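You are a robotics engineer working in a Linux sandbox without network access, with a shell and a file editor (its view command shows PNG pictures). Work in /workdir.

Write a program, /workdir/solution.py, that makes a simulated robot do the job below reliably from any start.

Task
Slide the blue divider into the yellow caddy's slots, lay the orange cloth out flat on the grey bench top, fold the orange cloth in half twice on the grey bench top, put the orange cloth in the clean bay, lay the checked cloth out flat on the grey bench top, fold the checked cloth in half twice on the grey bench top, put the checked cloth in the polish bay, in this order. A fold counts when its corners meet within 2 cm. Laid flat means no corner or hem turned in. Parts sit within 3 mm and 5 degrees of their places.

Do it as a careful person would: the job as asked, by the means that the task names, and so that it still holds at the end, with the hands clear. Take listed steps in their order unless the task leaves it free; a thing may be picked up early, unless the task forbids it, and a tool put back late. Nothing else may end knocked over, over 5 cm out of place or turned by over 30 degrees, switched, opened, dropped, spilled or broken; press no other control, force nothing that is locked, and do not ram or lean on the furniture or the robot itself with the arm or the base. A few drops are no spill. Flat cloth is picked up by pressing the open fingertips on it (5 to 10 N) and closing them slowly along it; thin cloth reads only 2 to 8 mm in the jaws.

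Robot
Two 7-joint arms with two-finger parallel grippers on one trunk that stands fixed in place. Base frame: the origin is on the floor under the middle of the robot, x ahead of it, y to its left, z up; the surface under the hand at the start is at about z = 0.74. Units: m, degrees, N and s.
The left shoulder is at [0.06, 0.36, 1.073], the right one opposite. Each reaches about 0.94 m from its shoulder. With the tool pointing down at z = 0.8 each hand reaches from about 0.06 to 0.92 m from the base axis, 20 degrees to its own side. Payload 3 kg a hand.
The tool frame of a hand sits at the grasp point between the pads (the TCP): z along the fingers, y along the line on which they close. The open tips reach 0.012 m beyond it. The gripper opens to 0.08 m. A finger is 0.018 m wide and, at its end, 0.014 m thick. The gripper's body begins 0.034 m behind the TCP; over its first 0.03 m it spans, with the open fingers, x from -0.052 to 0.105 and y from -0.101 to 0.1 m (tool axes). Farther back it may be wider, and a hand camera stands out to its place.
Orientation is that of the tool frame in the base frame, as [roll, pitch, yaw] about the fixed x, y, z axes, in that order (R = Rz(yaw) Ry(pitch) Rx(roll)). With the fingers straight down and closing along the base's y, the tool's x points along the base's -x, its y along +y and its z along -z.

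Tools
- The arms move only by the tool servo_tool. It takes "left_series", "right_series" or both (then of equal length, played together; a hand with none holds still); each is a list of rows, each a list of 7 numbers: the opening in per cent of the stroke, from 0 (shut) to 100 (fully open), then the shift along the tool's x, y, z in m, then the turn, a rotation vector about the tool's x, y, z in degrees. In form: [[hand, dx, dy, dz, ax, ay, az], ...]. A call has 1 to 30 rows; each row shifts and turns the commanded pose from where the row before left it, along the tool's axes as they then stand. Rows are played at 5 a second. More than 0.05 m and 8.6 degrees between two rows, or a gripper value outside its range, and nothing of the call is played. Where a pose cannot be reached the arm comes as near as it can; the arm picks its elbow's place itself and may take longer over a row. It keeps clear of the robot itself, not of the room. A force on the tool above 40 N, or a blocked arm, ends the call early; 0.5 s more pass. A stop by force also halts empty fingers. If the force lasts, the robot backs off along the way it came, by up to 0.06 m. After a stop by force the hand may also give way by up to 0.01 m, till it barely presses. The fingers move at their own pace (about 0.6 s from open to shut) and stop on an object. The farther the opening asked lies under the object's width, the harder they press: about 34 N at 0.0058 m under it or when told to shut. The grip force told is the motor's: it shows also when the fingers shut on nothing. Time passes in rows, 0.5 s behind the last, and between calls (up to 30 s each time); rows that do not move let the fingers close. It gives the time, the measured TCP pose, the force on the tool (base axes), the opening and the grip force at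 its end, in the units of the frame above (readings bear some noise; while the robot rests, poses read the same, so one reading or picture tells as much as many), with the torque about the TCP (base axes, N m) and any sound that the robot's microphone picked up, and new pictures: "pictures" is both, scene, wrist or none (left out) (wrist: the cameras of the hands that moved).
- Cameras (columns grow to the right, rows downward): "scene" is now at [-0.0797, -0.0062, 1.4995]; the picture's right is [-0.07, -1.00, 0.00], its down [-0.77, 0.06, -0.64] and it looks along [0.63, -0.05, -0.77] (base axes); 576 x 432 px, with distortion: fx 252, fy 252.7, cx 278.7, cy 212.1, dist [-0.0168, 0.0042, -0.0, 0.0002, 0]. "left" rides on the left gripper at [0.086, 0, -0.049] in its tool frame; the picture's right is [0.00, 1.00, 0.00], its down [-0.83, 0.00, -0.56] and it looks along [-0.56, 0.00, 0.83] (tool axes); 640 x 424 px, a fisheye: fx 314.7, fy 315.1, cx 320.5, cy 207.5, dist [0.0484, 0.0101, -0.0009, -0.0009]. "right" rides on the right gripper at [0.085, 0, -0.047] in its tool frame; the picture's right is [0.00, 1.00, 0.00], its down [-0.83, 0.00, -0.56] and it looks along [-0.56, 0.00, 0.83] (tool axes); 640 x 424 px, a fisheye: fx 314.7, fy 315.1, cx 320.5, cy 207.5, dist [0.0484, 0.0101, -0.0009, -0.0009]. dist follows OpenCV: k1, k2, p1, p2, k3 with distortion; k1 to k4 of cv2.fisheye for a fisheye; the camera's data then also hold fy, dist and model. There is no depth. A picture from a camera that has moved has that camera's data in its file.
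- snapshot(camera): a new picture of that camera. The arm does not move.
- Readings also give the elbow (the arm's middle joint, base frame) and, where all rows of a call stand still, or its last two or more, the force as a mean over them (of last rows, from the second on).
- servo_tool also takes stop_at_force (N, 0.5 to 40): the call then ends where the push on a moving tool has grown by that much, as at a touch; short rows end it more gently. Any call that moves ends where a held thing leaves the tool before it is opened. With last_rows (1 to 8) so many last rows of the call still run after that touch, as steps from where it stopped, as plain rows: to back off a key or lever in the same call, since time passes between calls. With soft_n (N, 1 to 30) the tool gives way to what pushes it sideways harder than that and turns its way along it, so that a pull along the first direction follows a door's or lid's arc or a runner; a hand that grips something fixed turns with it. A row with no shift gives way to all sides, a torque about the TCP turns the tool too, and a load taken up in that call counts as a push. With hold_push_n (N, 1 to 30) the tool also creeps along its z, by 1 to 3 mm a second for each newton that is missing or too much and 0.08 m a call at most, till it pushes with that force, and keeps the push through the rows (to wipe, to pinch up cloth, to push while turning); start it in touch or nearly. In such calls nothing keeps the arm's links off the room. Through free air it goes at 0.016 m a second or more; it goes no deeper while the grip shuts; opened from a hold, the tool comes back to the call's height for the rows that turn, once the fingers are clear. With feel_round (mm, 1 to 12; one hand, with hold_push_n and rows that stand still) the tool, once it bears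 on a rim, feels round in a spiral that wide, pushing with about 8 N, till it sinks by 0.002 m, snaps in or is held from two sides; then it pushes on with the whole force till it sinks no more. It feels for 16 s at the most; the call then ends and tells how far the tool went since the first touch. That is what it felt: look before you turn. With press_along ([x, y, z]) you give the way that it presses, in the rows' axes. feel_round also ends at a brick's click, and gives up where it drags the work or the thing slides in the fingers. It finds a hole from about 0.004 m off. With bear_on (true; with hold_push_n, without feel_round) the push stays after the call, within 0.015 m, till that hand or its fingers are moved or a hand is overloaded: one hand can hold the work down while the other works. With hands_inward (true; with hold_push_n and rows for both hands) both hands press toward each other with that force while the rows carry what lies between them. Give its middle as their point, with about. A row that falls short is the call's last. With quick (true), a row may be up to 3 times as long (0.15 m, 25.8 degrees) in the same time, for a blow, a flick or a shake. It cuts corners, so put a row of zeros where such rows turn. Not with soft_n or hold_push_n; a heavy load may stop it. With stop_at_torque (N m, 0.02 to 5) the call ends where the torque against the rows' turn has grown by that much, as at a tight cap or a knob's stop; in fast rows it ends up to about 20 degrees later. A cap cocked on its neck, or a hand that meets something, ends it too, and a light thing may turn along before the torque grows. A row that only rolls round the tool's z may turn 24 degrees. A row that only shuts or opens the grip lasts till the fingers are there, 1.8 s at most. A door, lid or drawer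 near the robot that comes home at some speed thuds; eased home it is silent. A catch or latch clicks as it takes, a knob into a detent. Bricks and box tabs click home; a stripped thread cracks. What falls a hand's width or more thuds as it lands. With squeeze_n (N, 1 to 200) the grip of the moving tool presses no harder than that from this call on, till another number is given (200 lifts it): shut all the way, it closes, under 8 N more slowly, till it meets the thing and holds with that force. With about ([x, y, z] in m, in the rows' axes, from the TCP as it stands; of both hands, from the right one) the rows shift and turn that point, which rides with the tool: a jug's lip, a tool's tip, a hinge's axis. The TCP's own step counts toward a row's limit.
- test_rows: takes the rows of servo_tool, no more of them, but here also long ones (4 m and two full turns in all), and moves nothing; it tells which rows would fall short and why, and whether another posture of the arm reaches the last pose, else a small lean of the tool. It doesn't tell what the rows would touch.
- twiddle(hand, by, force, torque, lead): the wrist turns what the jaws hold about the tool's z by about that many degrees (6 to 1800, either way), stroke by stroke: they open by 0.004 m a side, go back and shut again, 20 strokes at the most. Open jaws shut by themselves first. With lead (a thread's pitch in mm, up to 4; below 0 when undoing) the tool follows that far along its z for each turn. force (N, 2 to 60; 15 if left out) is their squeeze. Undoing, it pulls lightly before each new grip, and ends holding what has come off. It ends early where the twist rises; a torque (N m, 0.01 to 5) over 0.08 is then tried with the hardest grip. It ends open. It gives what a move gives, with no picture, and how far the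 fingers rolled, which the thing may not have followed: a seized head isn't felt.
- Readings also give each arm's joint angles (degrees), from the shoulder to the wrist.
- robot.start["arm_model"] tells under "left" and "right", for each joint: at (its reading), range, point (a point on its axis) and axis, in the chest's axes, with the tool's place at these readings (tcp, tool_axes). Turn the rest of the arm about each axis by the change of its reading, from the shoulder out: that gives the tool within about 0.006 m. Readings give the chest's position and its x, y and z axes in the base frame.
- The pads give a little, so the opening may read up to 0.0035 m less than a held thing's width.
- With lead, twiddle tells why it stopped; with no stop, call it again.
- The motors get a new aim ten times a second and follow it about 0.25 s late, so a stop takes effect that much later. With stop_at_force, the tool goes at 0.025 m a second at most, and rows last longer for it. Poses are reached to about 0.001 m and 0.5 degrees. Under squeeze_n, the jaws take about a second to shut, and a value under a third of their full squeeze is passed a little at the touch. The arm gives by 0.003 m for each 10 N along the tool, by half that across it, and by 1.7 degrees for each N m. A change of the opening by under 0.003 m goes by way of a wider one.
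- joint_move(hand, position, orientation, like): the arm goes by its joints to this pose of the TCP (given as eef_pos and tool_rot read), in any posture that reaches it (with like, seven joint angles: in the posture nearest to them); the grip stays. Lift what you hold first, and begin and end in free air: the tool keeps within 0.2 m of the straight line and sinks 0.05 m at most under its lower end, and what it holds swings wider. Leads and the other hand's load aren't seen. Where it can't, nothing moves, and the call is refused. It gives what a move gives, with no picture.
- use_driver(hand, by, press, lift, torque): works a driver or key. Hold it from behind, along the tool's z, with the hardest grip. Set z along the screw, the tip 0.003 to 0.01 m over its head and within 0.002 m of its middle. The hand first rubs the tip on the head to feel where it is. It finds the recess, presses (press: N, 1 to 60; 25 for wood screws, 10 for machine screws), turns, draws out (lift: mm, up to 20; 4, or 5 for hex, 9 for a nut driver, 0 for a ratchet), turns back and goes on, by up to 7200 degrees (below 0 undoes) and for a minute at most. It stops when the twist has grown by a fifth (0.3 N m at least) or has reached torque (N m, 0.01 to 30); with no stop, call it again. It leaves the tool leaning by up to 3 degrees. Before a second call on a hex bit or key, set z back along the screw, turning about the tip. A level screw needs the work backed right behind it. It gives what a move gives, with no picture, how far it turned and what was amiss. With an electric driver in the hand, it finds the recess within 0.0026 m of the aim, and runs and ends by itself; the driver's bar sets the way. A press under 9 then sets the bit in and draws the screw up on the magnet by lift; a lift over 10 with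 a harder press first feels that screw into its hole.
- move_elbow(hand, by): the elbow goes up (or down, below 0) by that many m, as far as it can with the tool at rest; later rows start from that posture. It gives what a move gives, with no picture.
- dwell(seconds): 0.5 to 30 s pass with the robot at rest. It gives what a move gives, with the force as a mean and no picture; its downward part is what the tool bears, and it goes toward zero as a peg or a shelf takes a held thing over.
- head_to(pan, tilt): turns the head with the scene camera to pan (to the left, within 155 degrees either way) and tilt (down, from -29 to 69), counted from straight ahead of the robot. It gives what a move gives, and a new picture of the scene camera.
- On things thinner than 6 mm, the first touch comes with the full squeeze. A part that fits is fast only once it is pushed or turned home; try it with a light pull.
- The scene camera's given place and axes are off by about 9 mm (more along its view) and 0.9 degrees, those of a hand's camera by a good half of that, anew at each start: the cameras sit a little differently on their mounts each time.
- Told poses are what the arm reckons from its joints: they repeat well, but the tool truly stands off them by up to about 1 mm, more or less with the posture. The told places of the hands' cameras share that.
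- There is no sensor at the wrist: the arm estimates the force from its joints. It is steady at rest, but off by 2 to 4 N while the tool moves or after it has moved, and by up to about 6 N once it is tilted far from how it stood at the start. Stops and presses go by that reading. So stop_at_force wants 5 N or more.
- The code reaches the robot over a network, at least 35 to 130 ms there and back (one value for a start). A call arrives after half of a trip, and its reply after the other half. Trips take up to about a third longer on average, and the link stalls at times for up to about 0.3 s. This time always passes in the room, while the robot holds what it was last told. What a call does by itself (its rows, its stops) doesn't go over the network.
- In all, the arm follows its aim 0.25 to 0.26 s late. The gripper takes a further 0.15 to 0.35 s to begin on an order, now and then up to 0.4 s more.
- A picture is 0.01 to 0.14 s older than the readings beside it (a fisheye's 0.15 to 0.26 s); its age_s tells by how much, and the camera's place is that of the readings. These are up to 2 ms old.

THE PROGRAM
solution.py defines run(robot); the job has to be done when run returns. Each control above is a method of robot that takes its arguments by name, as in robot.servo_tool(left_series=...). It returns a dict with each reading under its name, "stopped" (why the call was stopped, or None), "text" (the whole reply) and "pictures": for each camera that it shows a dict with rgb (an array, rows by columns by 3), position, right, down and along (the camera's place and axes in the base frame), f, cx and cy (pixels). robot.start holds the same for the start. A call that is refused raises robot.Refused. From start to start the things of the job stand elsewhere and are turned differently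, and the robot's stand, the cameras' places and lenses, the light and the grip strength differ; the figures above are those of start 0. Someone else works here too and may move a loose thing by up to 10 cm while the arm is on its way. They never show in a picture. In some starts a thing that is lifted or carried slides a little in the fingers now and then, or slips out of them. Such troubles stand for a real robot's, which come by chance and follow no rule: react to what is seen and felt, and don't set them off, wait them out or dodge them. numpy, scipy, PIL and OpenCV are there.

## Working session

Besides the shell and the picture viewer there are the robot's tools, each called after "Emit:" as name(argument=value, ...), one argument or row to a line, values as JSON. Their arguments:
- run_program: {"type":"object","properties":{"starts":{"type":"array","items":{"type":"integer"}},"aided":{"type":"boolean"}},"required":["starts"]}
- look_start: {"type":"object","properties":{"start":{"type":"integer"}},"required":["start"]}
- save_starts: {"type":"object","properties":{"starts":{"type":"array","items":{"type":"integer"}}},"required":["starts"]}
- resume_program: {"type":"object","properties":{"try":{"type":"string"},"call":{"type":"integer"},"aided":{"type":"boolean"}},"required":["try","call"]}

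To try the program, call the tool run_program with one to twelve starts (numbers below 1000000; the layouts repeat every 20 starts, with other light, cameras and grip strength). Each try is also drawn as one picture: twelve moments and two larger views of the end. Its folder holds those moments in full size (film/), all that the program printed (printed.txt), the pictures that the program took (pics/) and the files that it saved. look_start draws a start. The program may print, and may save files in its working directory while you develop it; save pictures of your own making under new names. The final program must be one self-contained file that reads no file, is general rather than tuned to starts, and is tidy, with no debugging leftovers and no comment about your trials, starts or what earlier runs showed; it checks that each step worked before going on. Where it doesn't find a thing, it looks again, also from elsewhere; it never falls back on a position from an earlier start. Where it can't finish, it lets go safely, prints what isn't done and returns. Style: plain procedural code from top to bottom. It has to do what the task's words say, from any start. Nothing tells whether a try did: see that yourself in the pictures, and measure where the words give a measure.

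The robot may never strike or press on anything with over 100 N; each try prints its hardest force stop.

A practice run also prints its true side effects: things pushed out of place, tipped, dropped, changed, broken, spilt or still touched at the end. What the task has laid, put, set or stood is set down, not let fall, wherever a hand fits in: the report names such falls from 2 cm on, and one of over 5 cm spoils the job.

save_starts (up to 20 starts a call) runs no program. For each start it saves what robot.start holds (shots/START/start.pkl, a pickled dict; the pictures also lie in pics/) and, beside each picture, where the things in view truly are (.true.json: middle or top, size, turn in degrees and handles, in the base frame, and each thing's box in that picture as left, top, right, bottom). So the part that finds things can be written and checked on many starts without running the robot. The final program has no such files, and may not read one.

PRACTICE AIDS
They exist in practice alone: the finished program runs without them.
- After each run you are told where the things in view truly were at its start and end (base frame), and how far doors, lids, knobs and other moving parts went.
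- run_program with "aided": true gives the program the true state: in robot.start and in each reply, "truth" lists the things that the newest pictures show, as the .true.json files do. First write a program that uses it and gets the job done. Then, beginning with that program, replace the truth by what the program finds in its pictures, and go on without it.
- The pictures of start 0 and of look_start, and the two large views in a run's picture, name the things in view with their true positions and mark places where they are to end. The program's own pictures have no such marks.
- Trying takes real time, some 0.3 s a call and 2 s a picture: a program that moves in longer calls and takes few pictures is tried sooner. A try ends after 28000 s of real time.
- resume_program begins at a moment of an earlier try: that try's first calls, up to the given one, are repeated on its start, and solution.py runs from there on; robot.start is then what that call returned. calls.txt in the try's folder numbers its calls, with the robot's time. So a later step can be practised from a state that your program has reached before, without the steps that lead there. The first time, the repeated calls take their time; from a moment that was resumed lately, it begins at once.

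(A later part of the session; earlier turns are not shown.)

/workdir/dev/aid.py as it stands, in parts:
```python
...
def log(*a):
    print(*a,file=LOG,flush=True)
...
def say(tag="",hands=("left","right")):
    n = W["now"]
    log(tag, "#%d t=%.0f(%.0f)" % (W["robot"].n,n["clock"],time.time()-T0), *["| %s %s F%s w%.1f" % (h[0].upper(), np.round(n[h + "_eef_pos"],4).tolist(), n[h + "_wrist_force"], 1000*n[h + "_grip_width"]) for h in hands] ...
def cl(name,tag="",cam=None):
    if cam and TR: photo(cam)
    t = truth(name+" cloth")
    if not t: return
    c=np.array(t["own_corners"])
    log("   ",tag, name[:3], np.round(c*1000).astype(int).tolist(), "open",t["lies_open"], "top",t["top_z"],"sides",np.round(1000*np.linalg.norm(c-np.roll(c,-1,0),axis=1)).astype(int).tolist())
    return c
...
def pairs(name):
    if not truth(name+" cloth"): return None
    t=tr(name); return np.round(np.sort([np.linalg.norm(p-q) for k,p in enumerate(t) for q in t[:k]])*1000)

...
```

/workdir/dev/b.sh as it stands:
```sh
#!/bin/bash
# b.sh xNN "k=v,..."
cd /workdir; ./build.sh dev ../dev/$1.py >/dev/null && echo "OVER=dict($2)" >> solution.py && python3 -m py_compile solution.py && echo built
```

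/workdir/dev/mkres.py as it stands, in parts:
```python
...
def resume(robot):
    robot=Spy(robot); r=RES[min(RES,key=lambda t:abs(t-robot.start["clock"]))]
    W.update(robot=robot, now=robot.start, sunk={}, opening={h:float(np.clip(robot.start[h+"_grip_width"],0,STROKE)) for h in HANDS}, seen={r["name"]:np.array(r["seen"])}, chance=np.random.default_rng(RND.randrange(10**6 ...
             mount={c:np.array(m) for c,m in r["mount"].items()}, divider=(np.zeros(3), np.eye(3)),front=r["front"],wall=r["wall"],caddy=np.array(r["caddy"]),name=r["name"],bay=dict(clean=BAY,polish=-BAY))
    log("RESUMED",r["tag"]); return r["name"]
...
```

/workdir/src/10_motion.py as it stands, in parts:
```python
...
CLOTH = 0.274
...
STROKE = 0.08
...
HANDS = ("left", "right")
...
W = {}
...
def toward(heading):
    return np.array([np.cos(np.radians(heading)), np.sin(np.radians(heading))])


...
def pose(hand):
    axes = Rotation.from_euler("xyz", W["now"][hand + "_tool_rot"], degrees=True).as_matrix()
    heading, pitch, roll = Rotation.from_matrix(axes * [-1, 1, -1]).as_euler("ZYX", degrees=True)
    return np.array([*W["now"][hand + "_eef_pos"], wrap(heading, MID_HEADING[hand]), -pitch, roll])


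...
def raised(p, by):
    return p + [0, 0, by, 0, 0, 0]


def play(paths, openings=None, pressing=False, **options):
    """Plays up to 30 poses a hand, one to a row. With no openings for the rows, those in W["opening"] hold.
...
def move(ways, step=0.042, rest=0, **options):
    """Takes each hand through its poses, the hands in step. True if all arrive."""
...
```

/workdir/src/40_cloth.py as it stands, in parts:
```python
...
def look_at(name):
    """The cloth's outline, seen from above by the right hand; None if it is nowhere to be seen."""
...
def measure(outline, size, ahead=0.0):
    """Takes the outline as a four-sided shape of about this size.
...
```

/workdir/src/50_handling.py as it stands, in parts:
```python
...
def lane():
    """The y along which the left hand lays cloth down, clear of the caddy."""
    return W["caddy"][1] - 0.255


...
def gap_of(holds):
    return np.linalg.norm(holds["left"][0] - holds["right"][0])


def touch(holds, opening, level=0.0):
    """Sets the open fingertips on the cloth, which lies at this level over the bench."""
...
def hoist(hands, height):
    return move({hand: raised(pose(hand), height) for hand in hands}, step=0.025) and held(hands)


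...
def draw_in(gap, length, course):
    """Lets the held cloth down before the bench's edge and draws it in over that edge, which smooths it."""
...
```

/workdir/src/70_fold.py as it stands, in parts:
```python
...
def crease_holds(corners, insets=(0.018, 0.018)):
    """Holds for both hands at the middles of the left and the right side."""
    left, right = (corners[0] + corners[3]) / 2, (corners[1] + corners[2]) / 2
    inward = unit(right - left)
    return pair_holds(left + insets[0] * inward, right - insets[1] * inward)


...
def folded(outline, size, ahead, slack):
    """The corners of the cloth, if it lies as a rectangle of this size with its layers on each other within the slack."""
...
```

View /workdir/view/m.png

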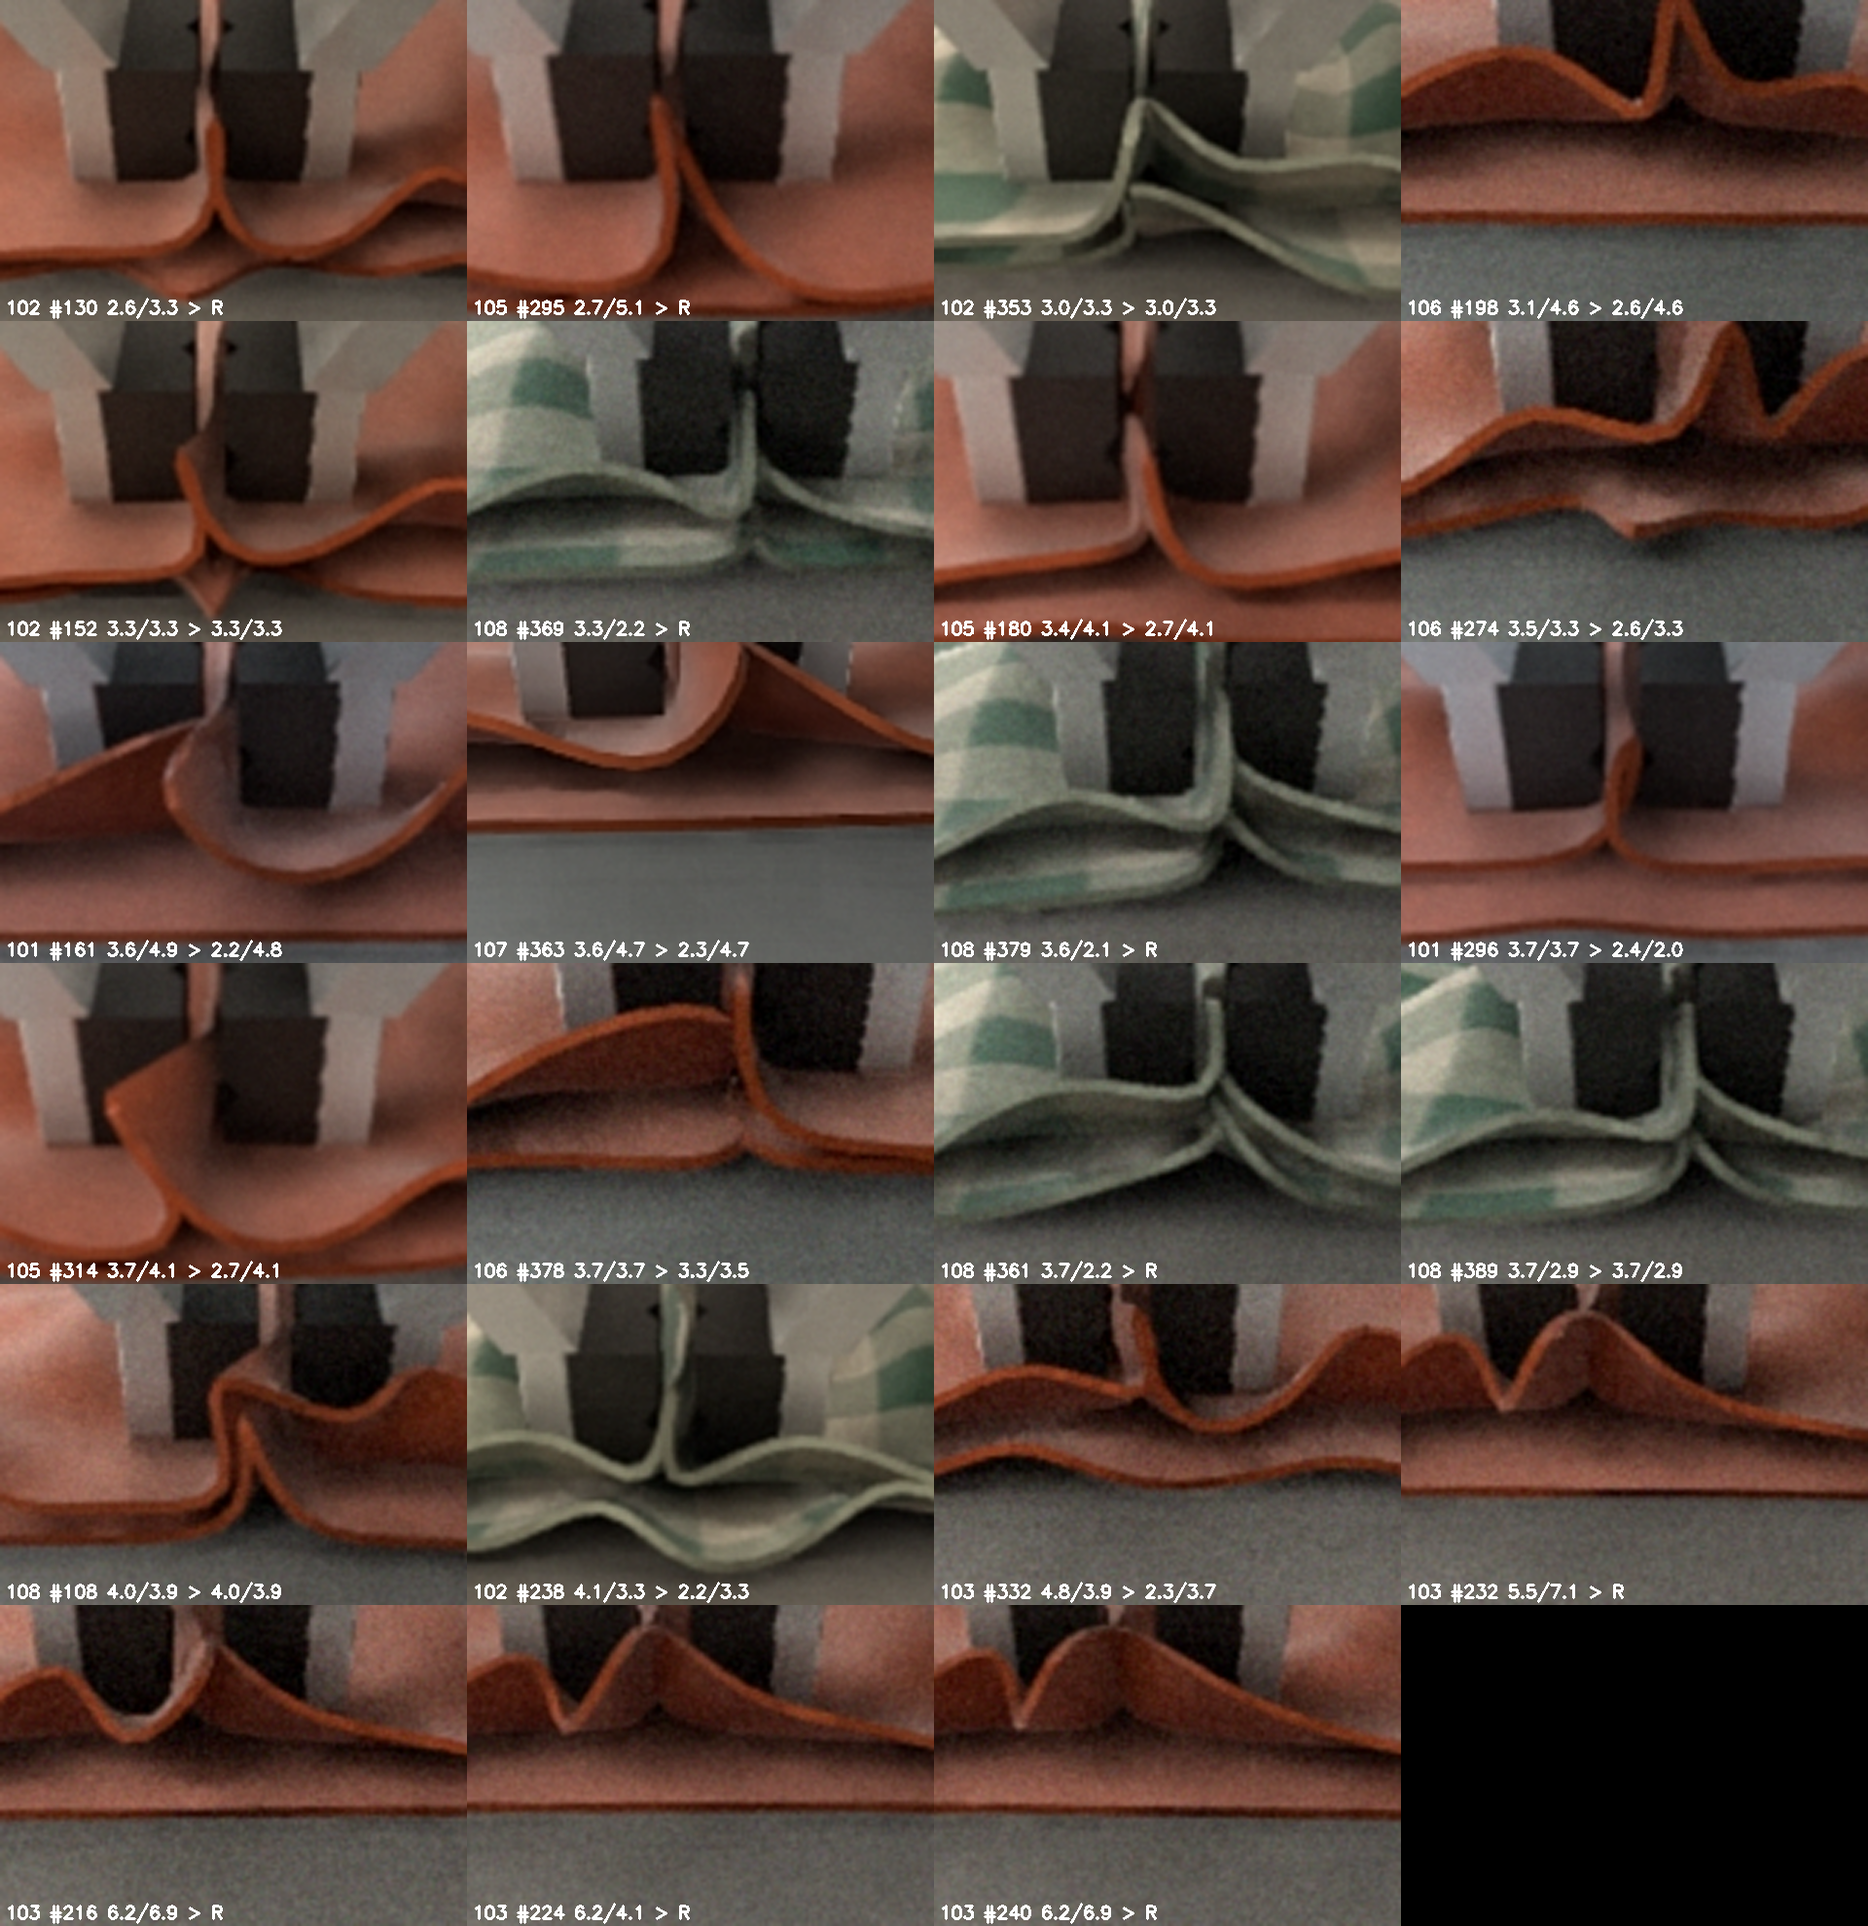

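```bash
cd /workdir
python3 dev/mkres.py 35:111:9 35:102:9 35:105:14; grep -n "look09" -A8 runs/035_start111/log.txt | cut -c1-200
cat > dev/x22.py <<'E'
def stroke(start, gap, press, stride=0.005):
    gaps=[gap,*np.linspace(gap,0,int(gap/stride)+2),0,0]
    for h in start: W["opening"][h]=gap
    return play({h:[raised(start[h],-press[h]-0.0002*(i%2)) for i in range(len(gaps))] for h in start}, gaps, True, squeeze_n=30)
def restore(start,opening):
    move({h:raised(start[h],0.003) for h in start},step=0.015)
    play({h:[raised(start[h],-0.005-0.0002*(i%2)) for i in range(12)] for h in start}, np.linspace(0.006,opening,12), True)
    move({h:raised(start[h],0.03) for h in start},step=0.01)
def attempt(name,kind,hem=0.02,crease=0.016,pl=0.005,pr=0.005,op=0.044,lift=0.06,op2=0.05,finish=False):
    o=look_at(name); corners=measure(o,np.array([CLOTH,CLOTH/2]),35)[0]
    log("TRY",kind,hem,crease,pl,pr,op,lift,op2,"pairs before",pairs(name)[:2])
    holds=crease_holds(corners,(hem,crease)); gap=gap_of(holds); heading=holds["left"][1]
    touch(holds,op); start={h:pose(h) for h in HANDS}
    if kind=="F":
        stroke(start,op,dict(left=pl,right=pr)); say("RESULT"); cl(name,"gathered","left")
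        hoist(HANDS,0.04)
    else:
        W["opening"]["left"]=op2
        move({"left":start["left"]+[*(-0.03*toward(heading)),0.02,0,0,0]})
        stroke({"right":start["right"]},op,dict(right=pr)); say("right")
        L=CLOTH/2-crease; inw=L-np.sqrt(L*L-lift*lift)
        move({"right":start["right"]+[*(-inw*toward(heading)),lift,0,10,0]},step=0.015,rest=1); cl(name,"tent","left")
        move({"left":[raised(start["left"],0.02),start["left"]]},step=0.01,rest=1)
        stroke({"left":start["left"]},op2,dict(left=pl)); say("RESULT"); cl(name,"gathered","left")
        move({h:raised(start[h],lift) for h in HANDS},step=0.015,rest=1)
    say("LIFTED"); cl(name,"lifted","left"); log("PAIRS",pairs(name)[:2])
    if finish:
        end=max(W["front"]+0.17,0.45); hoist(HANDS,0.09)
        W["seen"][name]=np.array([end-0.05,lane()-gap/2])
        draw_in(gap,CLOTH/2,[(end-0.06,lane(),0.03),(end,lane(),0.018)])
        folded(look_at(name),np.full(2,CLOTH/2),0,[0.008,0.014])
    else: restore(start,0.078)
def run(robot):
    name=resume(robot); W["opening"].update(left=STROKE,right=STROKE)
    for a in OVER["tries"]: attempt(name,**a)
E
dev/b.sh x22 "tries=[dict(kind='F',pl=0.011),dict(kind='F',pl=0.005,hem=0.009,crease=0.010),dict(kind='T',hem=0.03,pl=0.003,finish=True)]"
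```

```text
35:111:9 call 115 241.4
35:102:9 call 117 266.2
35:105:14 call 176 423.9
75:look09 #115 t=241(1053) elb 0.25 [30, 6, 10, 101, -19, 89, -47]
76-    seen ora [[369, -163, 743], [595, -3, 743], [597, -2, 741], [370, -162, 741]] open 0.52 top 0.75 sides [277, 3, 278, 2]
77-FOLDED True blunt 7 stray 3 quad [131. 272. 137. 277.] PAIRS [  2.   3. 276. 277. 278. 279.]
78-FOLD_SECOND orange True
79-touch #117 t=247(1065) | L [0.4922, -0.097, 0.7575] F[-0.7, 1.4, 4.9] w45.1 | R [0.5485, -0.177, 0.7558] F[-0.8, -0.9, 2.6] w44.9 elb 0.22 [7, 33, 11, 126, 19, 28, -127]
80-pinch #118 t=251(1093) | L [0.4938, -0.0981, 0.757] F[0.5, 1.0, 13.8] w2.2 | R [0.5503, -0.1764, 0.7555] F[-0.8, 1.7, 12.4] w2.9 elb 0.22 [7, 33, 11, 126, 19, 27, -127]
81-    gathered ora [[386, -154, 743], [580, -15, 744], [592, -12, 741], [384, -161, 741]] open 0.46 top 0.759 sides [239, 13, 256, 8]
82-RESTORED
83-look10 #123 t=259(1131) elb 0.24 [24, 5, 15, 103, -20, 88, -47]
built
```

```bash
cd /workdir; ls; ls dev src runs | head -150
```

```text
__pycache__
build.sh
dev
pics
runs
shots
solution.py
src
start0
view
dev:
aid.py
b.sh
base.py
e1.py
e2.py
e3.py
e4.py
fake.py
fake2.py
fake3.py
fake4.py
lint.py
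mkres.py
mont.py
old2_40_cloth.py
old3_40_cloth.py
old4_40_cloth.py
old5_40_cloth.py
old6_40_cloth.py
old7_40_cloth.py
old_30_divider.py
old_40_cloth.py
pa.sh
pb.sh
pm.py
res.py
sl.sh
sr.sh
t_cal.py
t_col.py
t_div.py
t_div2.py
t_end.py
t_flat.py
t_fold.py
t_g.py
t_geo.py
t_grid.py
t_held.py
t_hem.py
t_kind.py
t_lab.py
t_line.py
t_low.py
t_off.py
t_pair.py
t_res.py
t_rounds.py
t_short.py
t_sing.py
t_stop.py
t_stop2.py
t_tips.py
t_tops.py
t_var.py
t_zoom.py
tools.py
vis.py
x10.py
x11.py
x12.py
x13.py
x14.py
x15.py
x16.py
x17.py
x18.py
x19.py
x20.py
x21.py
x22.py
x7.py
x8.py
x9.py

runs:
002_start0
003_start0
004_start0
004_start10
004_start15
004_start17
005_start0
005_start1
005_start10
005_start11
005_start2
005_start3
005_start4
005_start5
005_start6
005_start7
005_start8
005_start9
006_start0
006_start1
006_start10
006_start11
006_start2
006_start3
006_start4
006_start5
006_start6
006_start7
006_start8
006_start9
007_start0
007_start1
007_start10
007_start11
007_start2
007_start3
007_start4
007_start5
007_start6
007_start7
007_start8
007_start9
008_start10
009_start0
009_start1
009_start10
009_start11
009_start2
009_start3
009_start4
009_start5
009_start6
009_start7
009_start8
009_start9
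010_start0
011_start8
012_start0
012_start1
012_start10
012_start11
012_start2
012_start3
012_start4
012_start5
012_start6
012_start7
012_start8
012_start9
013_start0
014_start0
015_start0
016_start0
```

```bash
cd /workdir; cat src/10_motion.py src/50_handling.py
```

```text
import cv2
import numpy as np
from scipy.optimize import least_squares
from scipy.spatial.transform import Rotation

# Measures of the bench, the parts and the hands (m).
BENCH = 0.74
FLOOR = BENCH + 0.004
CADDY = np.array([0.3793, 0.1995, 0.054])
LABEL = np.array([0.0402, 0.12, 0.0])
BAY = 0.095
DIVIDER = np.array([0.189, 0.004, 0.067])
OFF_MIDDLE = 0.022
CLOTH = 0.274
TIP = 0.012
FINGER = 0.018
STROKE = 0.08
PRESS = 0.0022
PINCH = 0.04
LENS = np.array([0.086, 0.0, -0.049])
SHOULDER = {"left": np.array([0.06, 0.36]), "right": np.array([0.06, -0.36])}
MID_HEADING = {"left": -55.0, "right": 55.0}
HANDS = ("left", "right")

# Steps that fail are tried again until the robot's clock shows this many seconds.
PATIENCE = 3600

# What is known of the robot and the room during a run.
W = {}


# ---------------------------------------------------------------- moving
# A pose is [x, y, z, heading, lean, roll]. With no lean or roll the fingers point
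# down, close across the heading, and the hand's camera looks along the heading.

def unit(v):
    return v / np.linalg.norm(v)


def bearing(v):
    return np.degrees(np.arctan2(v[1], v[0]))


def toward(heading):
    return np.array([np.cos(np.radians(heading)), np.sin(np.radians(heading))])


def wrap(angle, middle, span=360.0):
    return (angle - middle + span / 2) % span - span / 2 + middle


def spin(heading):
    return Rotation.from_euler("z", heading, degrees=True).as_matrix()


def tool_axes(p):
    return Rotation.from_euler("ZYX", [p[3], -p[4], p[5]], degrees=True).as_matrix() * [-1, 1, -1]


def pose(hand):
    axes = Rotation.from_euler("xyz", W["now"][hand + "_tool_rot"], degrees=True).as_matrix()
    heading, pitch, roll = Rotation.from_matrix(axes * [-1, 1, -1]).as_euler("ZYX", degrees=True)
    return np.array([*W["now"][hand + "_eef_pos"], wrap(heading, MID_HEADING[hand]), -pitch, roll])


def above(xy, height, heading, lean=0.0, roll=0.0):
    """The pose with the fingertips this high over the bench."""
    under = TIP * np.cos(np.radians(lean)) + FINGER / 2 * abs(np.sin(np.radians(lean)))
    return np.array([xy[0], xy[1], BENCH + under + height, heading, lean, roll])


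def lens_at(x, y, z, heading, lean=-24.0):
    """The pose that brings the hand's camera to this place."""
    p = np.array([x, y, z, heading, lean, 0.0])
    p[:3] -= tool_axes(p) @ LENS
    return p


def raised(p, by):
    return p + [0, 0, by, 0, 0, 0]


def play(paths, openings=None, pressing=False, **options):
    """Plays up to 30 poses a hand, one to a row. With no openings for the rows, those in W["opening"] hold.

    A pressing hand stays above its last pose, and its next rows count from that pose.
    """
    for hand, path in paths.items():
        last, rows = raised(pose(hand), -W["sunk"].pop(hand, 0.0)), []
        for i, p in enumerate(path):
            if openings is not None:
                W["opening"][hand] = float(openings[i])
            axes = tool_axes(last)
            turn = Rotation.from_matrix(axes.T @ tool_axes(p)).as_rotvec(degrees=True)
            rows.append([100 * W["opening"][hand] / STROKE, *(axes.T @ (p[:3] - last[:3])).tolist(), *turn.tolist()])
            last = p
        options[hand + "_series"] = rows
    W["now"] = W["robot"].servo_tool(**options)
    if pressing and not W["now"]["stopped"]:
        W["sunk"].update({hand: np.clip(pose(hand)[2] - path[-1][2], 0, 0.008) for hand, path in paths.items()})
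    return W["now"]["stopped"]


def move(ways, step=0.042, rest=0, **options):
    """Takes each hand through its poses, the hands in step. True if all arrive."""
    ways = {hand: np.atleast_2d(way) for hand, way in ways.items()}
    paths = {hand: [pose(hand)] for hand in ways}
    for i in range(max(len(way) for way in ways.values())):
        legs = {hand: way[min(i, len(way) - 1)] - paths[hand][-1] for hand, way in ways.items()}
        count = max(max(np.linalg.norm(d[:3]) / step, np.abs(d[3:]).sum() / 8.4) for d in legs.values())
        count = max(1, int(np.ceil(count)))
        for hand, d in legs.items():
            paths[hand] += [paths[hand][-1] + d * (k + 1) / count for k in range(count)]
    paths = {hand: path[1:] + path[-1:] * rest for hand, path in paths.items()}
    lead = next(iter(paths))
    while paths[lead]:
        part = {hand: path[:30] for hand, path in paths.items()}
        stopped, done = play(part, **options), 30
        off = [np.abs(pose(hand) - path[-1]) for hand, path in part.items()]
        if stopped and "left the tool" in stopped and held(ways):
            # A thick pinch of cloth has only settled in the fingers.
            done = max(1, np.argmin([np.abs(p - pose(lead))[:3].sum() for p in part[lead]]))
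        elif stopped or max(max(d[:3].max() / 0.008, d[3:].max() / 4) for d in off) > 1:
            if not (stopped and "as much as" in stopped): log("   SHORT", np.round(off, 3).tolist(), W["now"]["text"].split("\n")[-1][:250])  #DEV
            return False
        paths = {hand: path[done:] for hand, path in paths.items()}
    return True


def grip(hands, opening, rows=1, **options):
    """Sets the opening of these hands, which stand still."""
    for hand in hands:
        W["opening"][hand] = opening
    return play({hand: [pose(hand)] * rows for hand in hands}, **options)


def width(hand):
    return W["now"][hand + "_grip_width"]


def held(hands):
    return all(0.0012 < width(hand) < 0.02 for hand in hands)


def let_go(hands, opening=0.035):
    grip(hands, opening)
    move({hand: raised(pose(hand), 0.06) for hand in hands}, step=0.025)


def straighten(hand):
    """Swings the elbow back over the line from the shoulder to the hand, away from the wall."""
    p, q = pose(hand), W["now"][hand + "_joint angles"]
    aim, mirror = bearing(p[:2] - SHOULDER[hand]), -1 if hand == "left" else 1
    like = [mirror * aim, q[1], 0.0, q[3], 0.0, q[5], mirror * (aim - p[3])]
    log("   straighten", hand, q)  #DEV
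    try:
        W["now"] = W["robot"].joint_move(hand=hand, position=p[:3].tolist(), orientation=W["now"][hand + "_tool_rot"], like=[float(a) for a in like])
    except W["robot"].Refused:
        log("   REFUSED")  #DEV
        pass


def travel(goals, height=0.10, **options):
    """Brings free hands to their goals, the fingertips at least this high on the way."""
    ways, level = {}, BENCH + TIP + height
    for hand, goal in goals.items():
        if abs(W["now"][hand + "_joint angles"][2]) > {"left": 45, "right": 18}[hand]:
            move({hand: raised(pose(hand), max(0, level - pose(hand)[2]))})
            straighten(hand)
        way = np.atleast_2d(goal)
        start = pose(hand)
        ways[hand] = [raised(start, max(0, level - start[2])), raised(way[0], max(0, level - way[0][2])), *way]
    return move(ways, **options)


def resting(hand):
    """Where a hand waits, out of the other's way."""
    y = W["caddy"][1]
    return above([0.52, y - 0.04], 0.16, -90) if hand == "left" else above([0.60, y - 0.56], 0.20, 80)


# ---------------------------------------------------------------- handling cloth
# A hold is (place, heading, lean); holds come in a dict by hand.

def lane():
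    """The y along which the left hand lays cloth down, clear of the caddy."""
    return W["caddy"][1] - 0.255


def free_at(hand, xy, heading, lean=0.0):
    """Whether the hand reaches the bench there, clear of the wall and the caddy."""
    reach = np.linalg.norm(xy - 0.2 * np.sin(np.radians(lean)) * toward(heading) - SHOULDER[hand])
    if not 0.30 < reach < 0.805 or abs(heading - MID_HEADING[hand]) > 125 or xy[0] < W["front"] + 0.02:
        return False
    body = [[a, b] for a in (-0.112, -0.03, 0.052) for b in (-0.10, -0.05, 0, 0.05, 0.10) if a > -0.1 or abs(b) < 0.06]
    body = xy + np.array(body) @ spin(heading)[:2, :2].T
    return body[:, 1].min() > W["wall"] + 0.015 and (np.abs(by_caddy(body)) - CADDY[:2] / 2).max(1).min() > 0.003


def leans(gap):
    """How far the left and the right hand lean apart to keep their wrists clear, with the fingers this far apart."""
    both = max(0.205 - gap, 0) / 0.2
    left = max(both / 2, min(both, 0.26))
    return np.degrees(np.arcsin([left, both - left]))


def spot_near(outline, tip, heading, fingers):
    """The place on the cloth nearest to one of its tips; with fingers, both open fingertips stand on the cloth there."""
    grid = tip + np.mgrid[-0.045:0.046:0.003, -0.045:0.046:0.003].reshape(2, -1).T
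    finger = (PINCH / 2 + 0.007) * toward(heading + 90)
    lack = 4 * (0.014 - depth_in(outline, grid)).clip(0)
    for side in (-1, 1):
        lack += 1.25 * fingers * (0.004 - depth_in(outline, grid + side * finger)).clip(0)
    return grid[np.argmin(np.linalg.norm(grid - tip, axis=1) + lack)]


def pair_holds(a, b):
    """Holds for both hands at these places, the fingers closing across the line between them; None if out of reach."""
    left, right = (a, b) if a[1] > b[1] else (b, a)
    heading, gap = bearing(right - left), np.linalg.norm(right - left)
    if gap < 0.09 or not bearing(left - SHOULDER["left"]) - 118 < heading < bearing(right - SHOULDER["right"]) - 60:
        return None
    holds = {"left": (left, heading, leans(gap)[0]), "right": (right, heading + 180, leans(gap)[1])}
    return holds if all(free_at(hand, *holds[hand]) for hand in HANDS) else None


def tip_holds(outline, a, b, fingers):
    return pair_holds(*(spot_near(outline, tip, bearing(b - a), fingers) for tip in (a, b)))


def gap_of(holds):
    return np.linalg.norm(holds["left"][0] - holds["right"][0])


def touch(holds, opening, level=0.0):
    """Sets the open fingertips on the cloth, which lies at this level over the bench."""
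    for hand in holds:
        W["opening"][hand] = opening
    ways = {hand: [above(xy, level + height, *turn) for height in (0.07, 0.025)] for hand, (xy, *turn) in holds.items()}
    if not travel({hand: ways.get(hand, resting(hand)) for hand in HANDS}, height=0.07 + level):
        return False
    move({hand: [above(xy, level + height, *turn) for height in (0.009, 0.004, 0.001)] for hand, (xy, *turn) in holds.items()}, step=0.009, rest=1)
    say("touch", holds)  #DEV
    return True


def pinch(holds, opening, press=PRESS, pinned=(0.0, 0.0), level=0.0):
    """Presses the open fingertips on the cloth and closes them slowly along it. True if each hand has some.

    With pinned, the finger on that side stays where it is.
    """
    if not touch(holds, opening, level):
        return False
    start, gap = {hand: pose(hand) for hand in holds}, opening
    for _ in range(4):
        gaps = [gap, *np.linspace(gap, 0, int(gap / 0.005) + 2), 0, 0]
        creep = [np.array([*np.multiply(pinned, opening - g) / 2, -press - 0.0002 * (i % 2), 0, 0, 0]) for i, g in enumerate([gap, *gaps[:-1]])]
        if not play({hand: [start[hand] + shift for shift in creep] for hand in holds}, gaps, True, squeeze_n=30):
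            break
        gap, press = min(gap, max(width(hand) for hand in holds)), 0.8 * press
    say("pinch", holds)  #DEV
    if held(holds):
        return True
    let_go(holds)
    return False


def slide(holds, shift, turn=0.0):
    """Draws the cloth along the bench under the pressing fingertips, and turns it about their middle."""
    if touch(holds, 0.02):
        down = {hand: raised(pose(hand), -0.7 * PRESS) for hand in holds}
        middle = np.mean([p[:2] for p in down.values()], axis=0)
        move({hand: [np.array([*(middle + t * shift + spin(t * turn)[:2, :2] @ (p[:2] - middle)), p[2], p[3] + t * turn, *p[4:]])
                     for t in (0, 0, 0.25, 0.5, 0.75, 1)] for hand, p in down.items()}, step=0.02, rest=1, pressing=True)
        say("slid", holds)  #DEV
        move({hand: raised(pose(hand), 0.03) for hand in holds}, step=0.015)


def abreast(gap, x, y, height, tilt=0.0, heading=-90.0):
    """Poses for both hands side by side, the left one at x, y; with tilt the fingers point toward the robot."""
    return {"left": above([x, y], height, heading, leans(gap)[0], -tilt),
            "right": above([x, y] + gap * toward(heading), height, heading + 180, leans(gap)[1], tilt)}


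def carry(gap, course, **options):
    """Takes both hands side by side through a course. True if they still hold the cloth."""
    return move({hand: [abreast(gap, *stop)[hand] for stop in course] for hand in HANDS}, **options) and held(HANDS)


def hoist(hands, height):
    return move({hand: raised(pose(hand), height) for hand in hands}, step=0.025) and held(hands)


def set_down(hands):
    """Brings whatever the hands still hold back over the bench, lowers it and lets go."""
    say("SET DOWN", hands)  #DEV
    if any(held([hand]) for hand in hands):
        inward = max(0.0, W["front"] + 0.25 - min(pose(hand)[0] for hand in hands))
        upright = {hand: pose(hand) * [1, 1, 1, 1, 1, 0] + [inward, 0, 0.02, 0, 0, 0] for hand in hands}
        move({hand: [p, above(p[:2], 0.03, *p[3:])] for hand, p in upright.items()}, step=0.03)
    let_go(hands)


def draw_in(gap, length, course):
    """Lets the held cloth down before the bench's edge and draws it in over that edge, which smooths it."""
    out, y, lean = W["front"] - 0.035, lane(), leans(gap)[0]
    fine = carry(gap, [(out, y, length, 45 - 0.8 * lean), (out, y, 0.045 + 0.0006 * lean, 45 - 0.8 * lean)], rest=1)
    say("out")  #DEV
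    if fine and carry(gap, course, step=0.025):
        say("laid")  #DEV
        let_go(HANDS, 0.03)
        return True
    set_down(HANDS)
    return False
```

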